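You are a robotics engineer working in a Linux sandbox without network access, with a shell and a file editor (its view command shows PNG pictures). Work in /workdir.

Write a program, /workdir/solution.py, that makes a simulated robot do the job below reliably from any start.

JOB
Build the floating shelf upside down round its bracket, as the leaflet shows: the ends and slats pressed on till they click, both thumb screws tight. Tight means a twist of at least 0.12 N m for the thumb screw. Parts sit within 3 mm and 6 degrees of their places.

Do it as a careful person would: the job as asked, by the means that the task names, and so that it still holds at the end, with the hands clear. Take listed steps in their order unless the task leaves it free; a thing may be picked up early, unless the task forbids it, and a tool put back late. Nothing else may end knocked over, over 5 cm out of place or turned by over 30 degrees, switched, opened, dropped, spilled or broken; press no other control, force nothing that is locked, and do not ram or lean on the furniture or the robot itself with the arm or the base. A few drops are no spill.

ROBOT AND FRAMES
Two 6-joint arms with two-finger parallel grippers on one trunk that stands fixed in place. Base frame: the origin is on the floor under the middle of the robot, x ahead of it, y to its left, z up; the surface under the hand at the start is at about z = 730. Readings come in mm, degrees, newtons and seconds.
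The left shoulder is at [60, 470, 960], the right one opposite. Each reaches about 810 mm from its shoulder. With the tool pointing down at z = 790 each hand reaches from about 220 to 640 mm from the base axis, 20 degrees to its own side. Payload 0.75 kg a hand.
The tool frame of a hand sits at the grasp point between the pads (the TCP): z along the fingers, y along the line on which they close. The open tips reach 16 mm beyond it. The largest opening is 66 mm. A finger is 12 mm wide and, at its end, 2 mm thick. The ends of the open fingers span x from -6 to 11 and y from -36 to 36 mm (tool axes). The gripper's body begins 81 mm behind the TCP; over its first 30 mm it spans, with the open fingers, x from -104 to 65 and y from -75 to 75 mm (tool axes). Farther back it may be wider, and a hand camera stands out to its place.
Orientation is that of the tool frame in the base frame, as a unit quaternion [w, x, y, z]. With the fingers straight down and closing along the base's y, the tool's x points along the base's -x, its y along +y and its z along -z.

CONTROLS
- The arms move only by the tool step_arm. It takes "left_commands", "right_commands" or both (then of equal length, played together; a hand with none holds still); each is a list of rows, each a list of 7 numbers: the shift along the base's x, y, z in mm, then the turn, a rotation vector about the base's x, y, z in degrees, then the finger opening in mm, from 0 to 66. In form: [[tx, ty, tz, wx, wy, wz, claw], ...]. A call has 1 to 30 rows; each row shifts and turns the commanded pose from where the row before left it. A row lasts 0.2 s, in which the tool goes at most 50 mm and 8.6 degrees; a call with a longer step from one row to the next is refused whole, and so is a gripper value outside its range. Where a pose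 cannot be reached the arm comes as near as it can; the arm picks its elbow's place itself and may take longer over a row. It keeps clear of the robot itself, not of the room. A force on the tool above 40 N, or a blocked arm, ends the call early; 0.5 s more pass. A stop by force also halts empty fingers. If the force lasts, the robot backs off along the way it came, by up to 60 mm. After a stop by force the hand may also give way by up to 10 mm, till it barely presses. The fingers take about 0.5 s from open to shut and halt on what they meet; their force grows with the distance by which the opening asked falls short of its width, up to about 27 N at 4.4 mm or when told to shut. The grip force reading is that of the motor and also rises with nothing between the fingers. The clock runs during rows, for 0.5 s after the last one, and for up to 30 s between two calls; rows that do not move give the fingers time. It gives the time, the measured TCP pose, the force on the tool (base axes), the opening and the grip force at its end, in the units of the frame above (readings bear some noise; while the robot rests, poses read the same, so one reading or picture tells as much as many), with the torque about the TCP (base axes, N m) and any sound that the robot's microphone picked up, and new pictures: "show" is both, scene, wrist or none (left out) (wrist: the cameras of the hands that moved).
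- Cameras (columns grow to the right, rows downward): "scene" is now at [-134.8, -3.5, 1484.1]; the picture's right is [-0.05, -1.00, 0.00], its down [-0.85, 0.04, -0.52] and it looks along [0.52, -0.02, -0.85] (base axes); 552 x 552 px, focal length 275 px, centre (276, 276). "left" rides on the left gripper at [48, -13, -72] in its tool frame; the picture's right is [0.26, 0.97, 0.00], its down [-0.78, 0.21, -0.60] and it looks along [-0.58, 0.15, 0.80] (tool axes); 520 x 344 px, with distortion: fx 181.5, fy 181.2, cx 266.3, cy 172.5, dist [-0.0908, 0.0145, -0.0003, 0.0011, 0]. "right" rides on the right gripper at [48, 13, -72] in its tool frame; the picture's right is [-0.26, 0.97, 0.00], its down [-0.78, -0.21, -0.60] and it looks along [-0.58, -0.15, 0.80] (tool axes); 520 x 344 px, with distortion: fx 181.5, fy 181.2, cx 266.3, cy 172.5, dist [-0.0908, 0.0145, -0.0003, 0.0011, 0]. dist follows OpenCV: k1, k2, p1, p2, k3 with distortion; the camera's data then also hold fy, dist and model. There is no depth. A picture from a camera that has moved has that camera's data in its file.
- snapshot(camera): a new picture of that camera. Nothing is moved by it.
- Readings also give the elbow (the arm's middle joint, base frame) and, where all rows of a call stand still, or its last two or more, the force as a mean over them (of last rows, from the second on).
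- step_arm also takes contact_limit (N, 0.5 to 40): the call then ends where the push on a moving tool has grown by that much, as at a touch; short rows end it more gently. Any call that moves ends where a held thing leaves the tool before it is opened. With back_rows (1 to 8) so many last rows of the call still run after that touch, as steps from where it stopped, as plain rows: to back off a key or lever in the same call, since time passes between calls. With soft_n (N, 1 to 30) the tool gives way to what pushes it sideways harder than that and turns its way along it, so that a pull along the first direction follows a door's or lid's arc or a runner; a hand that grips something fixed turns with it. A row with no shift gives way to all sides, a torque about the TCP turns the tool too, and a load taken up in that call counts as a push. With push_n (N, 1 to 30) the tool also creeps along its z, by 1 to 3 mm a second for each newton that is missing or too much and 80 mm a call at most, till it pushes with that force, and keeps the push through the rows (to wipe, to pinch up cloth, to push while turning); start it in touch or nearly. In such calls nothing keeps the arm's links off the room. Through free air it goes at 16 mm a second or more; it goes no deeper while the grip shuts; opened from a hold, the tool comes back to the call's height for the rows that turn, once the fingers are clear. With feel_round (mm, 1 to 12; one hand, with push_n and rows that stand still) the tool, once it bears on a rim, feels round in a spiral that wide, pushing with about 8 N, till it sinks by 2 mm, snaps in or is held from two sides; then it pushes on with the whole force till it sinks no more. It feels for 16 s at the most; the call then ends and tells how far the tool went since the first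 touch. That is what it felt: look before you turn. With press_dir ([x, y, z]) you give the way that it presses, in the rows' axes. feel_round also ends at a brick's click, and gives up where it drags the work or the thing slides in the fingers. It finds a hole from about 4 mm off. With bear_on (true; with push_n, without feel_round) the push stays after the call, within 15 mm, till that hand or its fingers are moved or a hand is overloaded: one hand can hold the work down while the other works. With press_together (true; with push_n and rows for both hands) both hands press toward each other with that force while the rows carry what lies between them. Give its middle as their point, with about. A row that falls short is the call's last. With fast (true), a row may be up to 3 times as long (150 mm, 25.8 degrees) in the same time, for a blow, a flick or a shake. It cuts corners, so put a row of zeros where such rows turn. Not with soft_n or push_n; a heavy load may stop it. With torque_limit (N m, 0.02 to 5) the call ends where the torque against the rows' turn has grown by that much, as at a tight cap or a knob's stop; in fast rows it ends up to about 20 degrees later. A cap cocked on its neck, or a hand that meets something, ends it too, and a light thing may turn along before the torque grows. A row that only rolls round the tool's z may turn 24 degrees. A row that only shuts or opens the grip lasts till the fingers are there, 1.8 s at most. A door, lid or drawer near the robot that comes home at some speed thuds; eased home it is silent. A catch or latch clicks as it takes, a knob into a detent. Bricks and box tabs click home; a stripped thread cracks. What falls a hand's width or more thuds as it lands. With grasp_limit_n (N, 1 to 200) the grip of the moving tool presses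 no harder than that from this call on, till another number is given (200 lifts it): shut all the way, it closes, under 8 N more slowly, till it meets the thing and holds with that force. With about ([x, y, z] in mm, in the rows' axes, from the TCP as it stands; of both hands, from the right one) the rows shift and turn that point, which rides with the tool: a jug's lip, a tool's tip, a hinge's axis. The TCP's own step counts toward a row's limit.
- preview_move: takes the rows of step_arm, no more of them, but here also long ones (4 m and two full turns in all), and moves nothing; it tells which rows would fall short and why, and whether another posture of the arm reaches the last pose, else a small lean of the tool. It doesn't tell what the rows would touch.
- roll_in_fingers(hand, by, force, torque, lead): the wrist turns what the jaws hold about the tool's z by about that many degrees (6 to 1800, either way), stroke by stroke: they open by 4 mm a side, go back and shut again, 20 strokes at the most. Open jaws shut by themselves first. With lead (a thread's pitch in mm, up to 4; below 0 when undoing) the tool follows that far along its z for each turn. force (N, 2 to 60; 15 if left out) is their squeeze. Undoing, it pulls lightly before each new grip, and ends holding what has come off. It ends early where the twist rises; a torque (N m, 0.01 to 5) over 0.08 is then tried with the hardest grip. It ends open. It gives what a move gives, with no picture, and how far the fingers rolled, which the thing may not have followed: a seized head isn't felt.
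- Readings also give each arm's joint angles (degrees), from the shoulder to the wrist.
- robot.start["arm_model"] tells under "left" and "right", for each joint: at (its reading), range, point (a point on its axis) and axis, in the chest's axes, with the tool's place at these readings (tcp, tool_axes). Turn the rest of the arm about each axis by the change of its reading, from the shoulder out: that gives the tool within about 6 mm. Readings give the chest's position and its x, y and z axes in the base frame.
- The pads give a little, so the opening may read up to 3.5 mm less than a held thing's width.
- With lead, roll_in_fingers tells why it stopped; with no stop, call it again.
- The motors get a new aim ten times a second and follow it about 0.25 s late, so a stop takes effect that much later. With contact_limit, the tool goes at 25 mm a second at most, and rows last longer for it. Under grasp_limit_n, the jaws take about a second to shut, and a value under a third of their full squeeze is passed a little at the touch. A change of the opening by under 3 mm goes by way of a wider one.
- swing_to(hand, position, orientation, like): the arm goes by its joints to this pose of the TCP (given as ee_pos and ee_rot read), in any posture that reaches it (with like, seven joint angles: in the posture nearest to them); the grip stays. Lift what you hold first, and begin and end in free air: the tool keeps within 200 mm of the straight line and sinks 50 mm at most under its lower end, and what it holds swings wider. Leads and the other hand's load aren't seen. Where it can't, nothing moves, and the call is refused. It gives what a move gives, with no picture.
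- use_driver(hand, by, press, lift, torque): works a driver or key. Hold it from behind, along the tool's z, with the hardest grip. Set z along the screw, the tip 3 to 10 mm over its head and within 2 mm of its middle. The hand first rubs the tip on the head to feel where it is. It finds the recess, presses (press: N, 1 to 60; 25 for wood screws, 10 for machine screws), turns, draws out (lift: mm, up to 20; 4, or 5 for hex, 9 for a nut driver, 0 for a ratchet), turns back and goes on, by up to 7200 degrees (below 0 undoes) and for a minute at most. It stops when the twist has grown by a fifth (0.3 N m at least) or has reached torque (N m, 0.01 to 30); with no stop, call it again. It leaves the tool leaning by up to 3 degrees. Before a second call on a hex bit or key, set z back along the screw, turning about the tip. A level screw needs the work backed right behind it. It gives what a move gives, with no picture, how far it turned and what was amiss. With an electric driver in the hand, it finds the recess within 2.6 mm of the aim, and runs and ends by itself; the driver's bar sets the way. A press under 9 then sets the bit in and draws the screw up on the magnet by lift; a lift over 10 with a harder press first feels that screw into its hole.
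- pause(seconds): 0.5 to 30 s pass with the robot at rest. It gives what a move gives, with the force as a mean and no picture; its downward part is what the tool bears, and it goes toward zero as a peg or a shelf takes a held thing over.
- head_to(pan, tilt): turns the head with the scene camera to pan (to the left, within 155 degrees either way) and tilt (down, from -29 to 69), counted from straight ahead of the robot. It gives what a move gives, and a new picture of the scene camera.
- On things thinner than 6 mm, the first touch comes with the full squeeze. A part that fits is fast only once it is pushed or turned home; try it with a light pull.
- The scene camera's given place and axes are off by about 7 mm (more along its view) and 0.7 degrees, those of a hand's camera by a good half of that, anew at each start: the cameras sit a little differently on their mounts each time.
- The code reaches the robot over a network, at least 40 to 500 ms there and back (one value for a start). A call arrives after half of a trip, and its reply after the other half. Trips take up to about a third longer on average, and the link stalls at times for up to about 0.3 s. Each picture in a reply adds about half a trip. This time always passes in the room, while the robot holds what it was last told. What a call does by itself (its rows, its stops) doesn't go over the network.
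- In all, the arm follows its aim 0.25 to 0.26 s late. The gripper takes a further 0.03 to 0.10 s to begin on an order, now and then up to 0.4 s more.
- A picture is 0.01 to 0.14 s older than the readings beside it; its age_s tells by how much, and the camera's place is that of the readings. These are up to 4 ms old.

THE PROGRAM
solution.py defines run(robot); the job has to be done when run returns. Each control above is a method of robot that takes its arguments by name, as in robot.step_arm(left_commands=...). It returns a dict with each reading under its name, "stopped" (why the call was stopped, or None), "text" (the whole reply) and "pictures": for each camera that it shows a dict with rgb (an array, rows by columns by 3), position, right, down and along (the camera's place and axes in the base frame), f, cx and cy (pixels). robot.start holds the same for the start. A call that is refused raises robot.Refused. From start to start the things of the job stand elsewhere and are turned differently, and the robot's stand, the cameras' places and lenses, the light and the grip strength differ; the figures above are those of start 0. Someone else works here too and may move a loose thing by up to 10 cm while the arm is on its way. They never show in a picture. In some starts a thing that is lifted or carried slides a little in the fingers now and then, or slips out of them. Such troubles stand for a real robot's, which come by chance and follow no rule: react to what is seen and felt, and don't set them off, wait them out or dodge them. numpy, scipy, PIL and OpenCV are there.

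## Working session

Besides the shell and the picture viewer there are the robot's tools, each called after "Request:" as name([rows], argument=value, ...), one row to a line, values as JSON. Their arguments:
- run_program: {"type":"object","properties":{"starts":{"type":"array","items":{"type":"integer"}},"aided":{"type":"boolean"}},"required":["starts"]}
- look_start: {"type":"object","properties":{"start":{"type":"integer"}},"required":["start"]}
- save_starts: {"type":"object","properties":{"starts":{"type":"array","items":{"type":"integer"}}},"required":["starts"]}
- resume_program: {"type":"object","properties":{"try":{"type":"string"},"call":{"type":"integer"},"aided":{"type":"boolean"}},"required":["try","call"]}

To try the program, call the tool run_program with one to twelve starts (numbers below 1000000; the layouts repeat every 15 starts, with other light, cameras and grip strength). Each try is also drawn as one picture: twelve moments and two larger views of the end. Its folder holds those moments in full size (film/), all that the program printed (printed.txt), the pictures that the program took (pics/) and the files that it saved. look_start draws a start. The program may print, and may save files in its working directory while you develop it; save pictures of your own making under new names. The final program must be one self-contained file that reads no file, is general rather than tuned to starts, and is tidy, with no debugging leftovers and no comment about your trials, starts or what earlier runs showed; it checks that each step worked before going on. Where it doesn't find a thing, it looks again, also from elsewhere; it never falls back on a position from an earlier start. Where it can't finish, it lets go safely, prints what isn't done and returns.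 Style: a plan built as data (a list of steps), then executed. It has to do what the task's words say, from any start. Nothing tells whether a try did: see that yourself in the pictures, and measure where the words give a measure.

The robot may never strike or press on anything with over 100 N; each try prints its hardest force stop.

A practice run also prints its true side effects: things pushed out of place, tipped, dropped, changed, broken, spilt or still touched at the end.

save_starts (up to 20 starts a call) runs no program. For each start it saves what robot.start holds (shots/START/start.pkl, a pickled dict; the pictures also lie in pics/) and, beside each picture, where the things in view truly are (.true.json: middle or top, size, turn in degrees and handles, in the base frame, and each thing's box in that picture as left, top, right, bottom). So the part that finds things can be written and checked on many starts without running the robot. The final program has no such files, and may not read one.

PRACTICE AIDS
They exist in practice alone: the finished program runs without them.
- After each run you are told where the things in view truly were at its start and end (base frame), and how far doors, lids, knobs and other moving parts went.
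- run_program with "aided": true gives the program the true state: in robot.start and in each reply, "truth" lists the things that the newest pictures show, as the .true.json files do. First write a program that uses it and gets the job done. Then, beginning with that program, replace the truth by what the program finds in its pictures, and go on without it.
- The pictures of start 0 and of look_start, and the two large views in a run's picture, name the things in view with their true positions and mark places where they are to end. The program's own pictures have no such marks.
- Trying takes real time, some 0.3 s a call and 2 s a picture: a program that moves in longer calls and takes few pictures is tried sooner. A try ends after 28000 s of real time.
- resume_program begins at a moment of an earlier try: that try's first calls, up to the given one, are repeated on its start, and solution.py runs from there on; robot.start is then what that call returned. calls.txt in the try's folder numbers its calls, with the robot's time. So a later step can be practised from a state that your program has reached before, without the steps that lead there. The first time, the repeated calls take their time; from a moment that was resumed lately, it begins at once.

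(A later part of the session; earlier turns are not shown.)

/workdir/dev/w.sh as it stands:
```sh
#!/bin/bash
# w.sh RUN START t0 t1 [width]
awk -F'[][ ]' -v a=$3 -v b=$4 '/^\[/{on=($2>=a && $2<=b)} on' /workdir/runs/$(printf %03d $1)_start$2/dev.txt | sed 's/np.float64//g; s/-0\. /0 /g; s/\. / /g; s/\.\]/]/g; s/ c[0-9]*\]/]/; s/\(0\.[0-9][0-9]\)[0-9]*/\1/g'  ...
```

```bash
cd /workdir; dev/w.sh 42 37 1590 1664 200 | cut -c1-200; echo; dev/w.sh 42 37 560 712 230
```

```text
[1595] STEP put the left thumb screw in
[1595] LEG thumb screw 8.71 left Stop [-1 1 35 40 147 -10] [489.43 47.78 787] -35.96
[1611]  look 253 l 0.1s [0.4 0.4 -0.2 -0.1 0 -0] P0.99/2 B0.72/125 thumb screw:0.83/19[0 1 -0.7 0.3 0.3 0.1] E[2.2 6.6 -1.5] t39.5/42
[1616]  look 254 l 0.1s [0.2 -0.5 -0.4 0 -0.1 -0.1] P0.77/11 B0.79/232 thumb screw:0.68/37[-0.1 -0.1 0 -0.2 -0.1 0.1] E[2.3 6.7 -1.5] t39.3/42
[1618]  look 255 l 0.1s [0.4 -0.1 -0.2 0 -0.1 -0.1] P0.44/31 B0.62/207 thumb screw:0.55/43[0.2 -0.1 0.2 -0.1 0 0.1] E[2 6.6 -1.5] t39.3/42
[1629] at thumb screw [0.21 -1.5 -2.38 0.08 -0.22 -0.16]
[1630] width 21.00 32.10
[1632]  look 256 l 0.2s [0.3 0.9 1.1 0 0.1 -0] P0.58/48 B0.44/228 thumb screw:0.79/43[0.9 -0.1 2.6 1.8 2.7 0.1] E[1.5 5.8 -0.7] t40.4/39
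[1639]  look 257 l 0.3s [-0.1 1 0.9 -0.2 -0.2 0.2] P0.77/206 B0.43/225 panel:0.77/206[-0.4 0.8 0 0 0 0.8] E[0.5 7.4 0] t0.0/0 thumb screw:0.75/43[-0.1 -0.3 0 -0.3 0.3 -0] E[1.2 6.3 -0.7] t0.3/1
[1642]  look 258 l 0.2s [-0.2 0.1 -0.1 0.1 -0.1 0.1] P0.78/233 B0.43/215 thumb screw:0.73/43[0 0 0 0.1 0.1 -0] E[2.1 7.4 -0.5] t0.3/1
[1644]  look 259 l 0.1s [-0.1 0.4 -0.1 -0.1 0 0.1] P0.76/245 B0.46/213 thumb screw:0.71/43[-0.1 0 0 0 0.1 -0] E[1.6 7.2 -0.8] t0.2/1
[1645] hover [0 0 3] [-1.81 1.15 1.68]
[1647]  bear [0 0] 1.50 [-0.2 1 -0.1 -0.2 0.1 -0.1] t(487,41,803)y121t1 t(468,-179,783)y92t0
[1649]  bear [0 0] 1.50 [0.7 -0.4 -2 0.2 -0.2 -0.2] t(488,41,801)y121t1 t(468,-179,783)y92t0
[1651]  bear [0 0] 1.50 [0.7 -0.1 -3 0.1 -0.1 -0.1] t(488,41,800)y121t1 t(468,-179,783)y92t0
[1653]  bear [0 0] 1.50 [-0.3 0.4 -5.1 -0.2 0 0.2] t(487,41,798)y121t1 t(468,-179,783)y92t0
[1654]  look 260 l 0.1s [-0.1 0.5 0.1 -0.1 0 0.1] P0.72/254 B0.39/208 thumb screw:0.80/34[0 0 0 0 0 0] E[1.9 7.1 0.1] t0.2/1
[1658]  bear (0, 0) 1 [-0.1 0.7 -14.7 0 0.1 0.3] t(487,41,789)y121t0 t(467,-178,783)y92t0
[1663]  look 261 l 0.3s [0 0.4 0.5 -0.1 -0.2 0] P0.78/254 B0.47/211 panel:0.78/254[-0.2 0.6 0 0 0 -0.2] E[0.7 8.3 0] t0.0/0
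[1663]  look 262 l 0.1s [-0.2 0.2 -0.2 0 -0.1 -0] P0.77/253 B0.51/214 thumb screw:0.73/43[0.1 0.1 0.8 -1.7 0.2 -0] E[1.3 8.5 -1.7] t1.7/0
[1663] FINAL thumb screw [0.1 0.05 0.78 -1.65 0.22 0] high 1.09 ((0.72), 43)
[1663] STEP tighten the left thumb screw
[1663] TROUBLE tighten the left thumb screw the left arm does not reach 

[565]  look 98 l 0.3s [-0.9 0.3 -0.8 0 -0.2 -0.2] P0.69/415 B0.53/70 panel:0.69/415[0.9 -0.7 0 0 0 0.1] E[-0.4 7.7 0] t0.0/0 rib:0.19/155[-2.2 0.6 0.4 0.2 1.7 1] E[8.8 4.4 21.6] t5.1/39
[568]  look 99 l 0.1s [-0.4 0.1 -0.5 -0.1 0 0] P0.14/310 B0.49/71 rib:0.59/141[-0.7 -0.3 -4.9 -0.1 0.7 -0.6] E[-3.6 7.8 5.7] t6.2/4 ABS:rib1 ABS:rib1
[570]  look 100 l 0.1s [-0.1 0.3 -0.1 0.1 0 0.1] P0.15/343 B0.52/65 rib:0.58/140[-0.6 -0.1 -0.7 -0.1 0.9 -0.1] E[-4.1 7.6 5.4] t5.4/4 ABS:rib2 ABS:rib2
[571] hover [-1.96 -2 10.83] [-1.52 -1.46 10.01]
[573]  bear [-1.54 -1.57] 3 [-0.7 -1.1 9.9 2.9 2.8 0.1] r(504,-123,762)y-97t0 r(511,-63,762)y83t0 r(494,-4,767)y89t3
[574]  bear [-0.98 -1] 3.00 [0.4 -0.7 9.8 2.9 2.8 -0.1] r(504,-123,762)y-97t0 r(511,-63,762)y83t0 r(495,-4,767)y89t3
[576]  bear [-0.42 -0.43] 3.00 [1.2 -0.8 9.7 2.8 2.7 0.1] r(504,-123,762)y-97t0 r(511,-64,762)y83t0 r(496,-4,767)y90t3
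[578]  bear [0.14 0.14] 3.00 [1.8 -0.7 9.8 2.9 2.7 0.1] r(504,-123,762)y-97t0 r(511,-64,762)y83t0 r(496,-4,767)y90t3
[580]  bear [0.7 0.72] 3.00 [2.2 -0.6 9.7 2.9 2.7 0.1] r(504,-123,762)y-97t0 r(511,-64,762)y83t0 r(497,-4,767)y90t3
[582]  bear [1.26 1.29] 3.00 [3.2 -0.2 9.8 3.1 2.7 0.1] r(504,-123,762)y-97t0 r(511,-64,762)y83t0 r(498,-4,767)y90t4
[584]  bear [1.82 1.86] 3.00 [3.8 0 9.8 3 2.6 -0] r(504,-123,762)y-97t0 r(511,-64,762)y83t0 r(498,-5,767)y90t4
[586]  bear [2.38 2.43] 3.00 [5.2 0.3 9.7 3.1 2.7 0.4] r(505,-124,762)y-97t0 r(511,-64,762)y83t0 r(500,-5,767)y90t4
[588]  bear [2.93 3] 3.00 [6 0.2 9.6 3.1 2.6 0.2] r(505,-124,762)y-97t0 r(512,-64,762)y83t0 r(500,-5,767)y90t4
[590]  bear [3.49 3.58] 3.00 [6.6 0.4 9.4 3.2 2.7 0.2] r(505,-124,762)y-97t0 r(512,-64,762)y83t0 r(501,-5,767)y90t4
[592]  bear [4.05 4.15] 3.00 [7.4 0.5 9.2 3.1 2.7 0.3] r(505,-124,762)y-97t0 r(512,-64,762)y83t0 r(502,-5,767)y90t4
[593]  bear [8.44 0.51] 5 [10.1 0.1 8.5 0.2 -0.4 0.1] r(505,-124,762)y-97t0 r(512,-64,762)y83t0 r(502,-4,767)y90t1
[594]  bear [10.11 0.11] 1.00 [10.3 0.1 8.5 0.2 -0.3 -0.1] r(505,-124,762)y-97t0 r(512,-64,762)y83t0 r(503,-5,767)y90t1
[599]  look 101 l 0.3s [-0.5 0 -0.6 -0.1 0 -0.1] P0.16/364 B0.71/105 panel:0.16/364[-0.9 -0.8 0 0 0 -1.8] E[-24 7.3 0] t0.0/0 ABS:rib1 ABS:rib3 ABS:rib3
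[599]  look 102 l 0.2s [-0.2 0 0.1 0.1 -0.1 0.1] P0.58/303 B0.55/104 panel:0.58/303[-0.9 0.8 0 0 0 -0.1] E[-2.8 7.5 0] t0.0/0 ABS:rib2
[599]  look 103 l 0.2s [0 0 -0.1 0 0 0] P0.55/316 B0.59/104 rib:0.08/126[0.9 0.3 -0.2 -0.1 1.1 -0.1] E[15.2 -1.3 -4.7] t1.1/0 ABS:rib3
[599] FINAL rib [0.88 0.31 -0.16 -0.05 1.12 -0.08] high 0.78 ((0.08), 126)
[599] TROUBLE set the left rib in its groove the rib is not seen in its place 
[616] STEP find the parts
[620]  look 104 r 0.2s [0.5 0 -0.2 0 -0.1 0] P0.69/331 B0.60/253 panel:0.69/331[0.9 -0.7 0 0 0 0.3] E[-2.2 6.8 0] t0.0/0
[630]  look 105 l 0.2s [0.1 -0.9 -0.7 0 0.1 -0.2] P0.59/315 B0.50/200 
[635]  look 106 l 0.2s [-0.2 0.2 -0.6 0.1 -0.1 -0] P0.68/317 B0.56/230 
[642]  look 107 l 0.2s [-0.1 -0.4 -0.5 0.1 -0.1 -0.1] P0.58/210 B0.58/91  ABS:spar1
[642] found rib 0.61 [502 10.61 767.5] 0.00
[642] STEP slide the panel within reach of both hands
[642] LEG rib 2.80 left Stop [26 0 30 0 -155 -0] [364.93 196.75 739] -0.49
[654]  look 108 l 0.2s [-0.4 0.2 -0.3 0 0 -0.2] P0.60/238 B0.58/68 rib:0.80/79[-0.2 -0.2 0 0 0 0.2] E[-0.7 6.8 0.5] t0.0/0 ABS:spar1
[658]  look 109 l 0.2s [-0.6 -0.2 -0.1 0 -0.1 -0.1] P0.70/390 B0.56/89 rib:0.80/115[0.3 -0.3 0 0 0 -0.2] E[-1 7.2 0.5] t0.0/0 ABS:spar1
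[660]  look 110 l 0.2s [-0.4 0.2 -0.2 0 -0.1 0] P0.69/399 B0.47/77 rib:0.77/135[0.4 -0.1 0 0 0 -0.1] E[-1.3 7.3 0.5] t0.0/0 ABS:spar1
[665] at rib [0.24 -0.47 0.26 0.22 0.03 -0.34]
[666] width 10.80 32.10
[669]  look 111 l 0.2s [0.4 -0.1 -0.1 0.1 -0.1 -0.2] P0.72/391 B0.44/104 rib:0.68/150[-0.4 0.3 -0.2 -0.1 0 -0.3] E[-1.2 7.8 -0.4] t0.5/1 ABS:spar1
[676]  look 112 l 0.2s [0.1 -0.1 -0.2 0 0 0] P0.88/200 B0.75/153 rib:0.73/147[0 0 -0.2 0 -0.2 -0.1] E[0.6 9.4 -0.6] t1.1/1 ABS:spar1
[679]  look 113 l 0.2s [-0.8 -0.2 0 -0.1 0 0.1] P0.91/128 B0.82/105 rib:0.72/147[-0.1 0 0 0 0.1 0] E[0.7 9.7 0.5] t0.3/1 ABS:spar1
[681]  look 114 l 0.2s [0.1 -0.2 -0.5 0 -0.1 0] P0.89/81 B0.95/84 rib:0.66/146[0 0 0 0.1 0.1 -0] E[0.9 9.2 -0.3] t0.5/1
[690]  look 115 l 0.2s [0.1 0.2 0.1 0 0 -0] P0.69/27 B0.73/161 rib:0.70/130[-0.2 0 0 0 0 0.3] E[0.6 8.9 0.5] t0.0/0
[690] TROUBLE slide the panel within reach of both hands there is no other place for the spar 
[712] STEP slide the panel within reach of both hands
[712] TROUBLE slide the panel within reach of both hands there is no other place for the spar 
```

```bash
cd /workdir; wc -l src/*; cat src/a_math* src/b_shapes* src/c_parts*
```

```text
   122 src/a_math.py
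   126 src/b_shapes.py
    50 src/c_parts.py
   245 src/d_vision.py
    61 src/e_kinematics.py
   191 src/f_arm.py
   191 src/g_scene.py
   327 src/h_planning.py
   401 src/i1_finding.py
   141 src/i2_looking.py
   223 src/j_handling.py
   393 src/k_seating.py
   213 src/m_plan.py
  2684 total
"""Builds the floating shelf upside down round its bracket.

Lengths are in mm and angles in degrees. A pose is a 4 x 4 matrix. Things are found by
fitting edge models to the pictures, and the same fits correct the arms' readings.
"""
import collections
import copy
import functools
import itertools
import re

import cv2
import numpy as np
from scipy.linalg import block_diag
from scipy.spatial import ConvexHull
from scipy.spatial.transform import Rotation

# ---------------------------------------------------------------- poses

X, Y, Z = np.eye(3)


def pose(rotation=None, place=(0, 0, 0)):
    result = np.eye(4)
    result[:3, 3] = place
    if rotation is not None:
        result[:3, :3] = rotation
    return result


def poses(rotations, places):
    """A stack of poses."""
    result = np.tile(np.eye(4), (len(places), 1, 1))
    result[:, :3, :3], result[:, :3, 3] = rotations.as_matrix(), places
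    return result


def shift(x=0.0, y=0.0, z=0.0):
    return pose(None, (x, y, z))


def rotation_of(vector):
    """The rotation matrix of a rotation vector."""
    x, y, z = np.radians(vector)
    angle = np.sqrt(x * x + y * y + z * z) + 1e-12
    k = np.array([[0, -z, y], [z, 0, -x], [-y, x, 0]]) / angle
    return np.eye(3) + np.sin(angle) * k + (1 - np.cos(angle)) * k @ k


def vector_of(matrix):
    return Rotation.from_matrix(matrix[:3, :3]).as_rotvec(degrees=True)


def turn(axis, angle):
    return pose(rotation_of(axis * angle))


def inverse(a):
    return pose(a[:3, :3].T, -a[:3, :3].T @ a[:3, 3])


def carry(a, points):
    return np.asarray(points, float) @ a[:3, :3].T + a[:3, 3]


def twist(step):
    return pose(rotation_of(step[3:]), step[:3])


def gap(a, b):
    """The shift and turn, in a's own axes, that lead from pose a to pose b."""
    step = inverse(a) @ b
    return np.r_[step[:3, 3], vector_of(step)]


def moved(a, step):
    """Pose a shifted along the base's axes."""
    return pose(None, step) @ a


def norm(v):
    return np.linalg.norm(v, axis=-1)


def unit(v):
    return v / (norm(v)[..., None] + 1e-12)


def heading(a):
    return np.degrees(np.arctan2(a[1, 0], a[0, 0]))


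def tilt(a):
    """The angle between a pose's z axis and the vertical."""
    return np.degrees(np.arccos(a[..., 2, 2].clip(-1, 1)))


def between(a, b, share):
    """The pose at that share of the straight way from a to b."""
    return a @ twist(gap(a, b) * share)


def squared(matrix):
    """The rotation nearest to a matrix."""
    u, _, v = np.linalg.svd(matrix)
    return u @ v


class Link:
    """A pose that a fit may change. A chain of links places a thing or a camera."""

    def __init__(self, value):
        self.value = np.array(value, float)


def end_of(chain):
    result = np.eye(4)
    for link in chain:
        result = result @ link.value
    return result


# ---------------------------------------------------------------- shapes

EDGE_STEP = 2.0


def corners(box):
    return np.array(list(itertools.product(box[0:2], box[2:4], box[4:6])), float)


def ring(x, y, z, radius, count=16):
    angles = np.arange(count) * 2 * np.pi / count
    return np.c_[x + radius * np.cos(angles), y + radius * np.sin(angles), np.full(count, z)]


def outline(points):
    return list(zip(points, np.roll(points, -1, 0)))


def carve(boxes, cuts):
    """The edges and the filled cells of a union of boxes less some other boxes."""
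    every = np.array(list(boxes) + list(cuts), float)
    ticks = [np.unique(every[:, 2 * k:2 * k + 2]) for k in range(3)]
    middles = np.stack(np.meshgrid(*[(t[1:] + t[:-1]) / 2 for t in ticks], indexing="ij"), -1)
    inside = [((middles > box[::2]) & (middles < box[1::2])).all(-1) for box in every]
    filled = np.any(inside[:len(boxes)], 0) & ~np.any(inside[len(boxes):], 0)
    edges = []
    for k in range(3):
        u, v = [axis for axis in range(3) if axis != k]
        cells = np.pad(np.moveaxis(filled, k, 2), 1).astype(int)
        creased = (cells[1:, 1:] + cells[:-1, 1:] + cells[1:, :-1] + cells[:-1, :-1]) % 2
        changes = np.diff(creased, axis=2)
        for (i, j, first), (_, _, last) in zip(np.argwhere(changes > 0), np.argwhere(changes < 0)):
            ends = np.zeros((2, 3))
            ends[:, u], ends[:, v], ends[:, k] = ticks[u][i], ticks[v][j], ticks[k][[first, last]]
            edges.append(ends)
    solids, left = [], filled.copy()
    while left.any():
        low = np.argwhere(left)[0]
        high = low + 1
        for k in range(3):
            while high[k] < filled.shape[k]:
                wider = high + np.eye(3, dtype=int)[k]
                if not filled[tuple(map(slice, low, wider))].all():
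                    break
                high = wider
        left[tuple(map(slice, low, high))] = False
        solids.append([ticks[k][i] for k in range(3) for i in (low[k], high[k])])
    return edges, solids


class Shape:
    """Edges to look for, and convex solids that hide edges and stand in the way.

    Boxes and cuts are (x0, x1, y0, y1, z0, z1), pins (x, y, radius, z0, z1), holes
    (x, y, z, radius), lines pairs of points and hulls lists of points.
    """

    def __init__(self, boxes=(), cuts=(), pins=(), holes=(), lines=(), hulls=()):
        edges, cells = carve(boxes, cuts) if boxes else ([], [])
        edges += list(lines)
        hulls = [np.array(hull, float) for hull in hulls] + [corners(cell) for cell in cells]
        for x, y, radius, low, high in pins:
            hulls.append(np.r_[ring(x, y, low, radius), ring(x, y, high, radius)])
            edges += outline(ring(x, y, low, radius)) + outline(ring(x, y, high, radius))
        for hole in holes:
            edges += outline(ring(*hole, 12))
        self.pins, self.edges, self.hulls = pins, np.array(edges, float).reshape(-1, 2, 3), hulls
        self.points, self.steps, self.owners = self.sample(self.edges)
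        self.corners = np.concatenate(hulls)
        self.low, self.high = self.corners.min(0), self.corners.max(0)
        faces = [np.unique(ConvexHull(hull).equations.round(6), axis=0) for hull in hulls]
        most = max(map(len, faces))
        self.planes = np.array([np.resize(face, (most, 4)) for face in faces], np.float32)

    def surround(self, margin):
        """A box that leaves a margin round the shape."""
        return Shape([np.c_[self.low - margin, self.high + margin].ravel()])

    @staticmethod
    def sample(edges):
        spans = edges[:, 1] - edges[:, 0]
        counts = np.maximum(1, np.round(norm(spans) / EDGE_STEP)).astype(int)
        which = np.repeat(np.arange(len(edges)), counts)
        place = np.arange(counts.sum()) - np.repeat(np.cumsum(counts) - counts, counts) + 0.5
        steps = (spans / counts[:, None])[which]
        return edges[which, 0] + steps * place[:, None], steps, which

    def marks(self, eye):
        """Points on the edges and on the pins' outlines as seen from eye, their steps and their edges."""
        if not self.pins:
            return self.points, self.steps, self.owners
        sides = []
        for x, y, radius, low, high in self.pins:
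            away = eye[:2] - (x, y)
            spread = np.arccos(min(1.0, radius / (norm(away) + 1e-9)))
            for angle in np.arctan2(away[1], away[0]) + np.array([spread, -spread]):
                u, v = x + radius * np.cos(angle), y + radius * np.sin(angle)
                sides.append([(u, v, low), (u, v, high)])
        points, steps, owners = self.sample(np.array(sides))
        return np.r_[self.points, points], np.r_[self.steps, steps], np.r_[self.owners, owners + len(self.edges)]

    def hides(self, eye, points, grow=-0.1):
        """Whether the shape lies between the eye and each of the points."""
        rays = points - eye + 1e-9
        first, second = (self.low - 2 - eye) / rays, (self.high + 2 - eye) / rays
        result = (np.minimum(first, second).max(1).clip(0) < np.maximum(first, second).min(1).clip(None, 1))
        if result.any():
            normals = self.planes[..., :3]
            start = normals @ eye.astype(np.float32) + self.planes[..., 3] - grow
            rate = np.tensordot(rays[result].astype(np.float32), normals, (1, 2))
            crossing = -start / np.where(rate == 0, 1e-9, rate)
            enter = np.where(rate < 0, crossing, 0).max(2).clip(0)
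            leave = np.where(rate >= 0, crossing, 1).min(2).clip(None, 1)
            result[result] = (enter < leave).any(1)
        return result

    def clearance(self, points):
        """A lower bound of each point's distance from the shape, below zero inside it."""
        result = np.maximum(self.low - points, points - self.high).max(1)
        near = result < 25
        if near.any():
            heights = np.tensordot(points[near].astype(np.float32), self.planes[..., :3], (1, 2))
            result[near] = (heights + self.planes[..., 3]).max(2).min(1)
        return result


# ---------------------------------------------------------------- the parts
# Each part's origin is the middle of its foot, with x along its length and z up. The panel,
# the bracket and the board have y along their length and x away from the robot.

TABLE_Z, BOARD_Z = 730.0, 739.0
BLOCK_DEPTH, THREAD_START, THREAD_END = 20.0, 14.0, 20.0
GROOVES, DOWELS, ARMS = (-60, 0, 60), (-163, 163), (-110, 110)

RAILS = [(-82, -72, -130, 130, 0, 8.5), (-115, -105, -388, -198, 0, 12), (105, 115, -388, -198, 0, 12)]
STOCK = [(128, 160, 265, 385, 0, 24)] + [(-170, 170, y - 27.5, y + 27.5, 12, 18) for y in (-248, -338)]
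BOARD, STOCKED = (Shape([(-175, 175, -400, 400, -9, 0), *RAILS, *stock]) for stock in ([], STOCK))
BLOCK_PLACE, BLOCK_HOLES = shift(144, 325), [(0, y, 24) for y in (-30, 30)]
BLOCK = Shape([(-16, 16, -60, 60, 0, 24)], holes=[(*at, 3.5) for at in BLOCK_HOLES])
PANEL = Shape([(-60, 60, -170, 170, 0, 10), (52, 60, -170, 170, 10, 48)],
              [(-52.4, 44.4, y - 6.35, y + 6.35, 5, 11) for y in GROOVES],
              pins=[(x, y, 3, 10, 16) for x in (-39, 31) for y in DOWELS])
RIB = Shape([(-48, 48, -6, 6, 0, 37)], [(-6.5, 6.5, -7, 7, 21, 38)])
SPAR = Shape([(-150, 150, -6, 6, 0, 32)], [(x - 6.6, x + 6.6, -7, 7, -1, 17.7) for x in GROOVES]
             + [(x - 8.4, x + 8.4, -7, 7, 8.2, 25) for x in ARMS])
END = Shape([(-55.6, 55.6, -7, 7, 0, 32)], pins=[(x, 0, 3, 32, 36.5) for x in (-28, 28)])
BRACKET = Shape([(-50, -46, -152, 152, 0, 31)] + [(-46, 50, y - 7.5, y + 7.5, 8.5, 23.5) for y in ARMS],
                holes=[(-23.5, y, 23.5, 4.2) for y in ARMS])
SLAT = Shape([(-170, 170, -27.5, 27.5, 0, 6)], holes=[(x, 0, 6, 3.3) for x in DOWELS])
DRILLED = Shape([(-170, 170, -27.5, 27.5, 0, 6)],
                holes=[(x, 0, 6, 3.3) for x in DOWELS] + [(x, 0, 6, r) for x in ARMS for r in (3, 6.5)])
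SCREW = Shape(pins=[(0, 0, 2.5, 0, 20), (0, 0, 11.2, 20, 31)])
KIT = [("panel", PANEL, 1), ("rib", RIB, 3), ("spar", SPAR, 1), ("end", END, 2), ("bracket", BRACKET, 1),
       ("plain slat", SLAT, 1), ("drilled slat", DRILLED, 1), ("thumb screw", SCREW, 2)]

# How each part may rest, and on what heights.
UPRIGHT, FLAT, HEADLONG = np.eye(4), turn(X, 90), turn(X, 180)
RESTS = {
    PANEL: [(UPRIGHT, BOARD_Z)],
    SCREW: [(UPRIGHT, BOARD_Z)],
    BRACKET: [(UPRIGHT, BOARD_Z), (turn(Y, 4.9), BOARD_Z), (turn(Y, 4.9), TABLE_Z)],
    **{shape: [(UPRIGHT, BOARD_Z + 12), (UPRIGHT, BOARD_Z)] for shape in (SLAT, DRILLED)},
    **{shape: list(itertools.product((UPRIGHT, FLAT), (BOARD_Z, TABLE_Z, BOARD_Z + 10))) for shape in (SPAR, END, RIB)},
}

# A finger's own axes are the tool's x, the tool's z, and outward from its pad.
FINGER = Shape(
    lines=[((-1.25, 16.35, 0), (-23.57, -45.66, 6.22)), ((-1.25, 16.0, 0.07), (8.3, 16.38, 0)),
           ((8.38, 16.64, 1.87), (17.84, -29.73, 22.06))],
    hulls=[[(-1.2, 16, 0.1), (8.2, 16, 0.1), (-1.2, 16, 1.8), (8.2, 16, 1.8), (-26, -53, 7), (-26, -53, 16),
            (15, -38, 5.5), (20, -42, 26), (-12, -57, 27), (15, -57, 7)],
           np.r_[ring(21, -50, 7, 7.5, 8), ring(21, -50, 26, 7.5, 8)], corners((-16, 19.5, -82, -56, 7, 27))])


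def finger_pose(side, opening):
    return pose(np.array([[1, 0, 0], [0, 0, side], [0, 1, 0]]), (0, side * opening / 2, 0))
```

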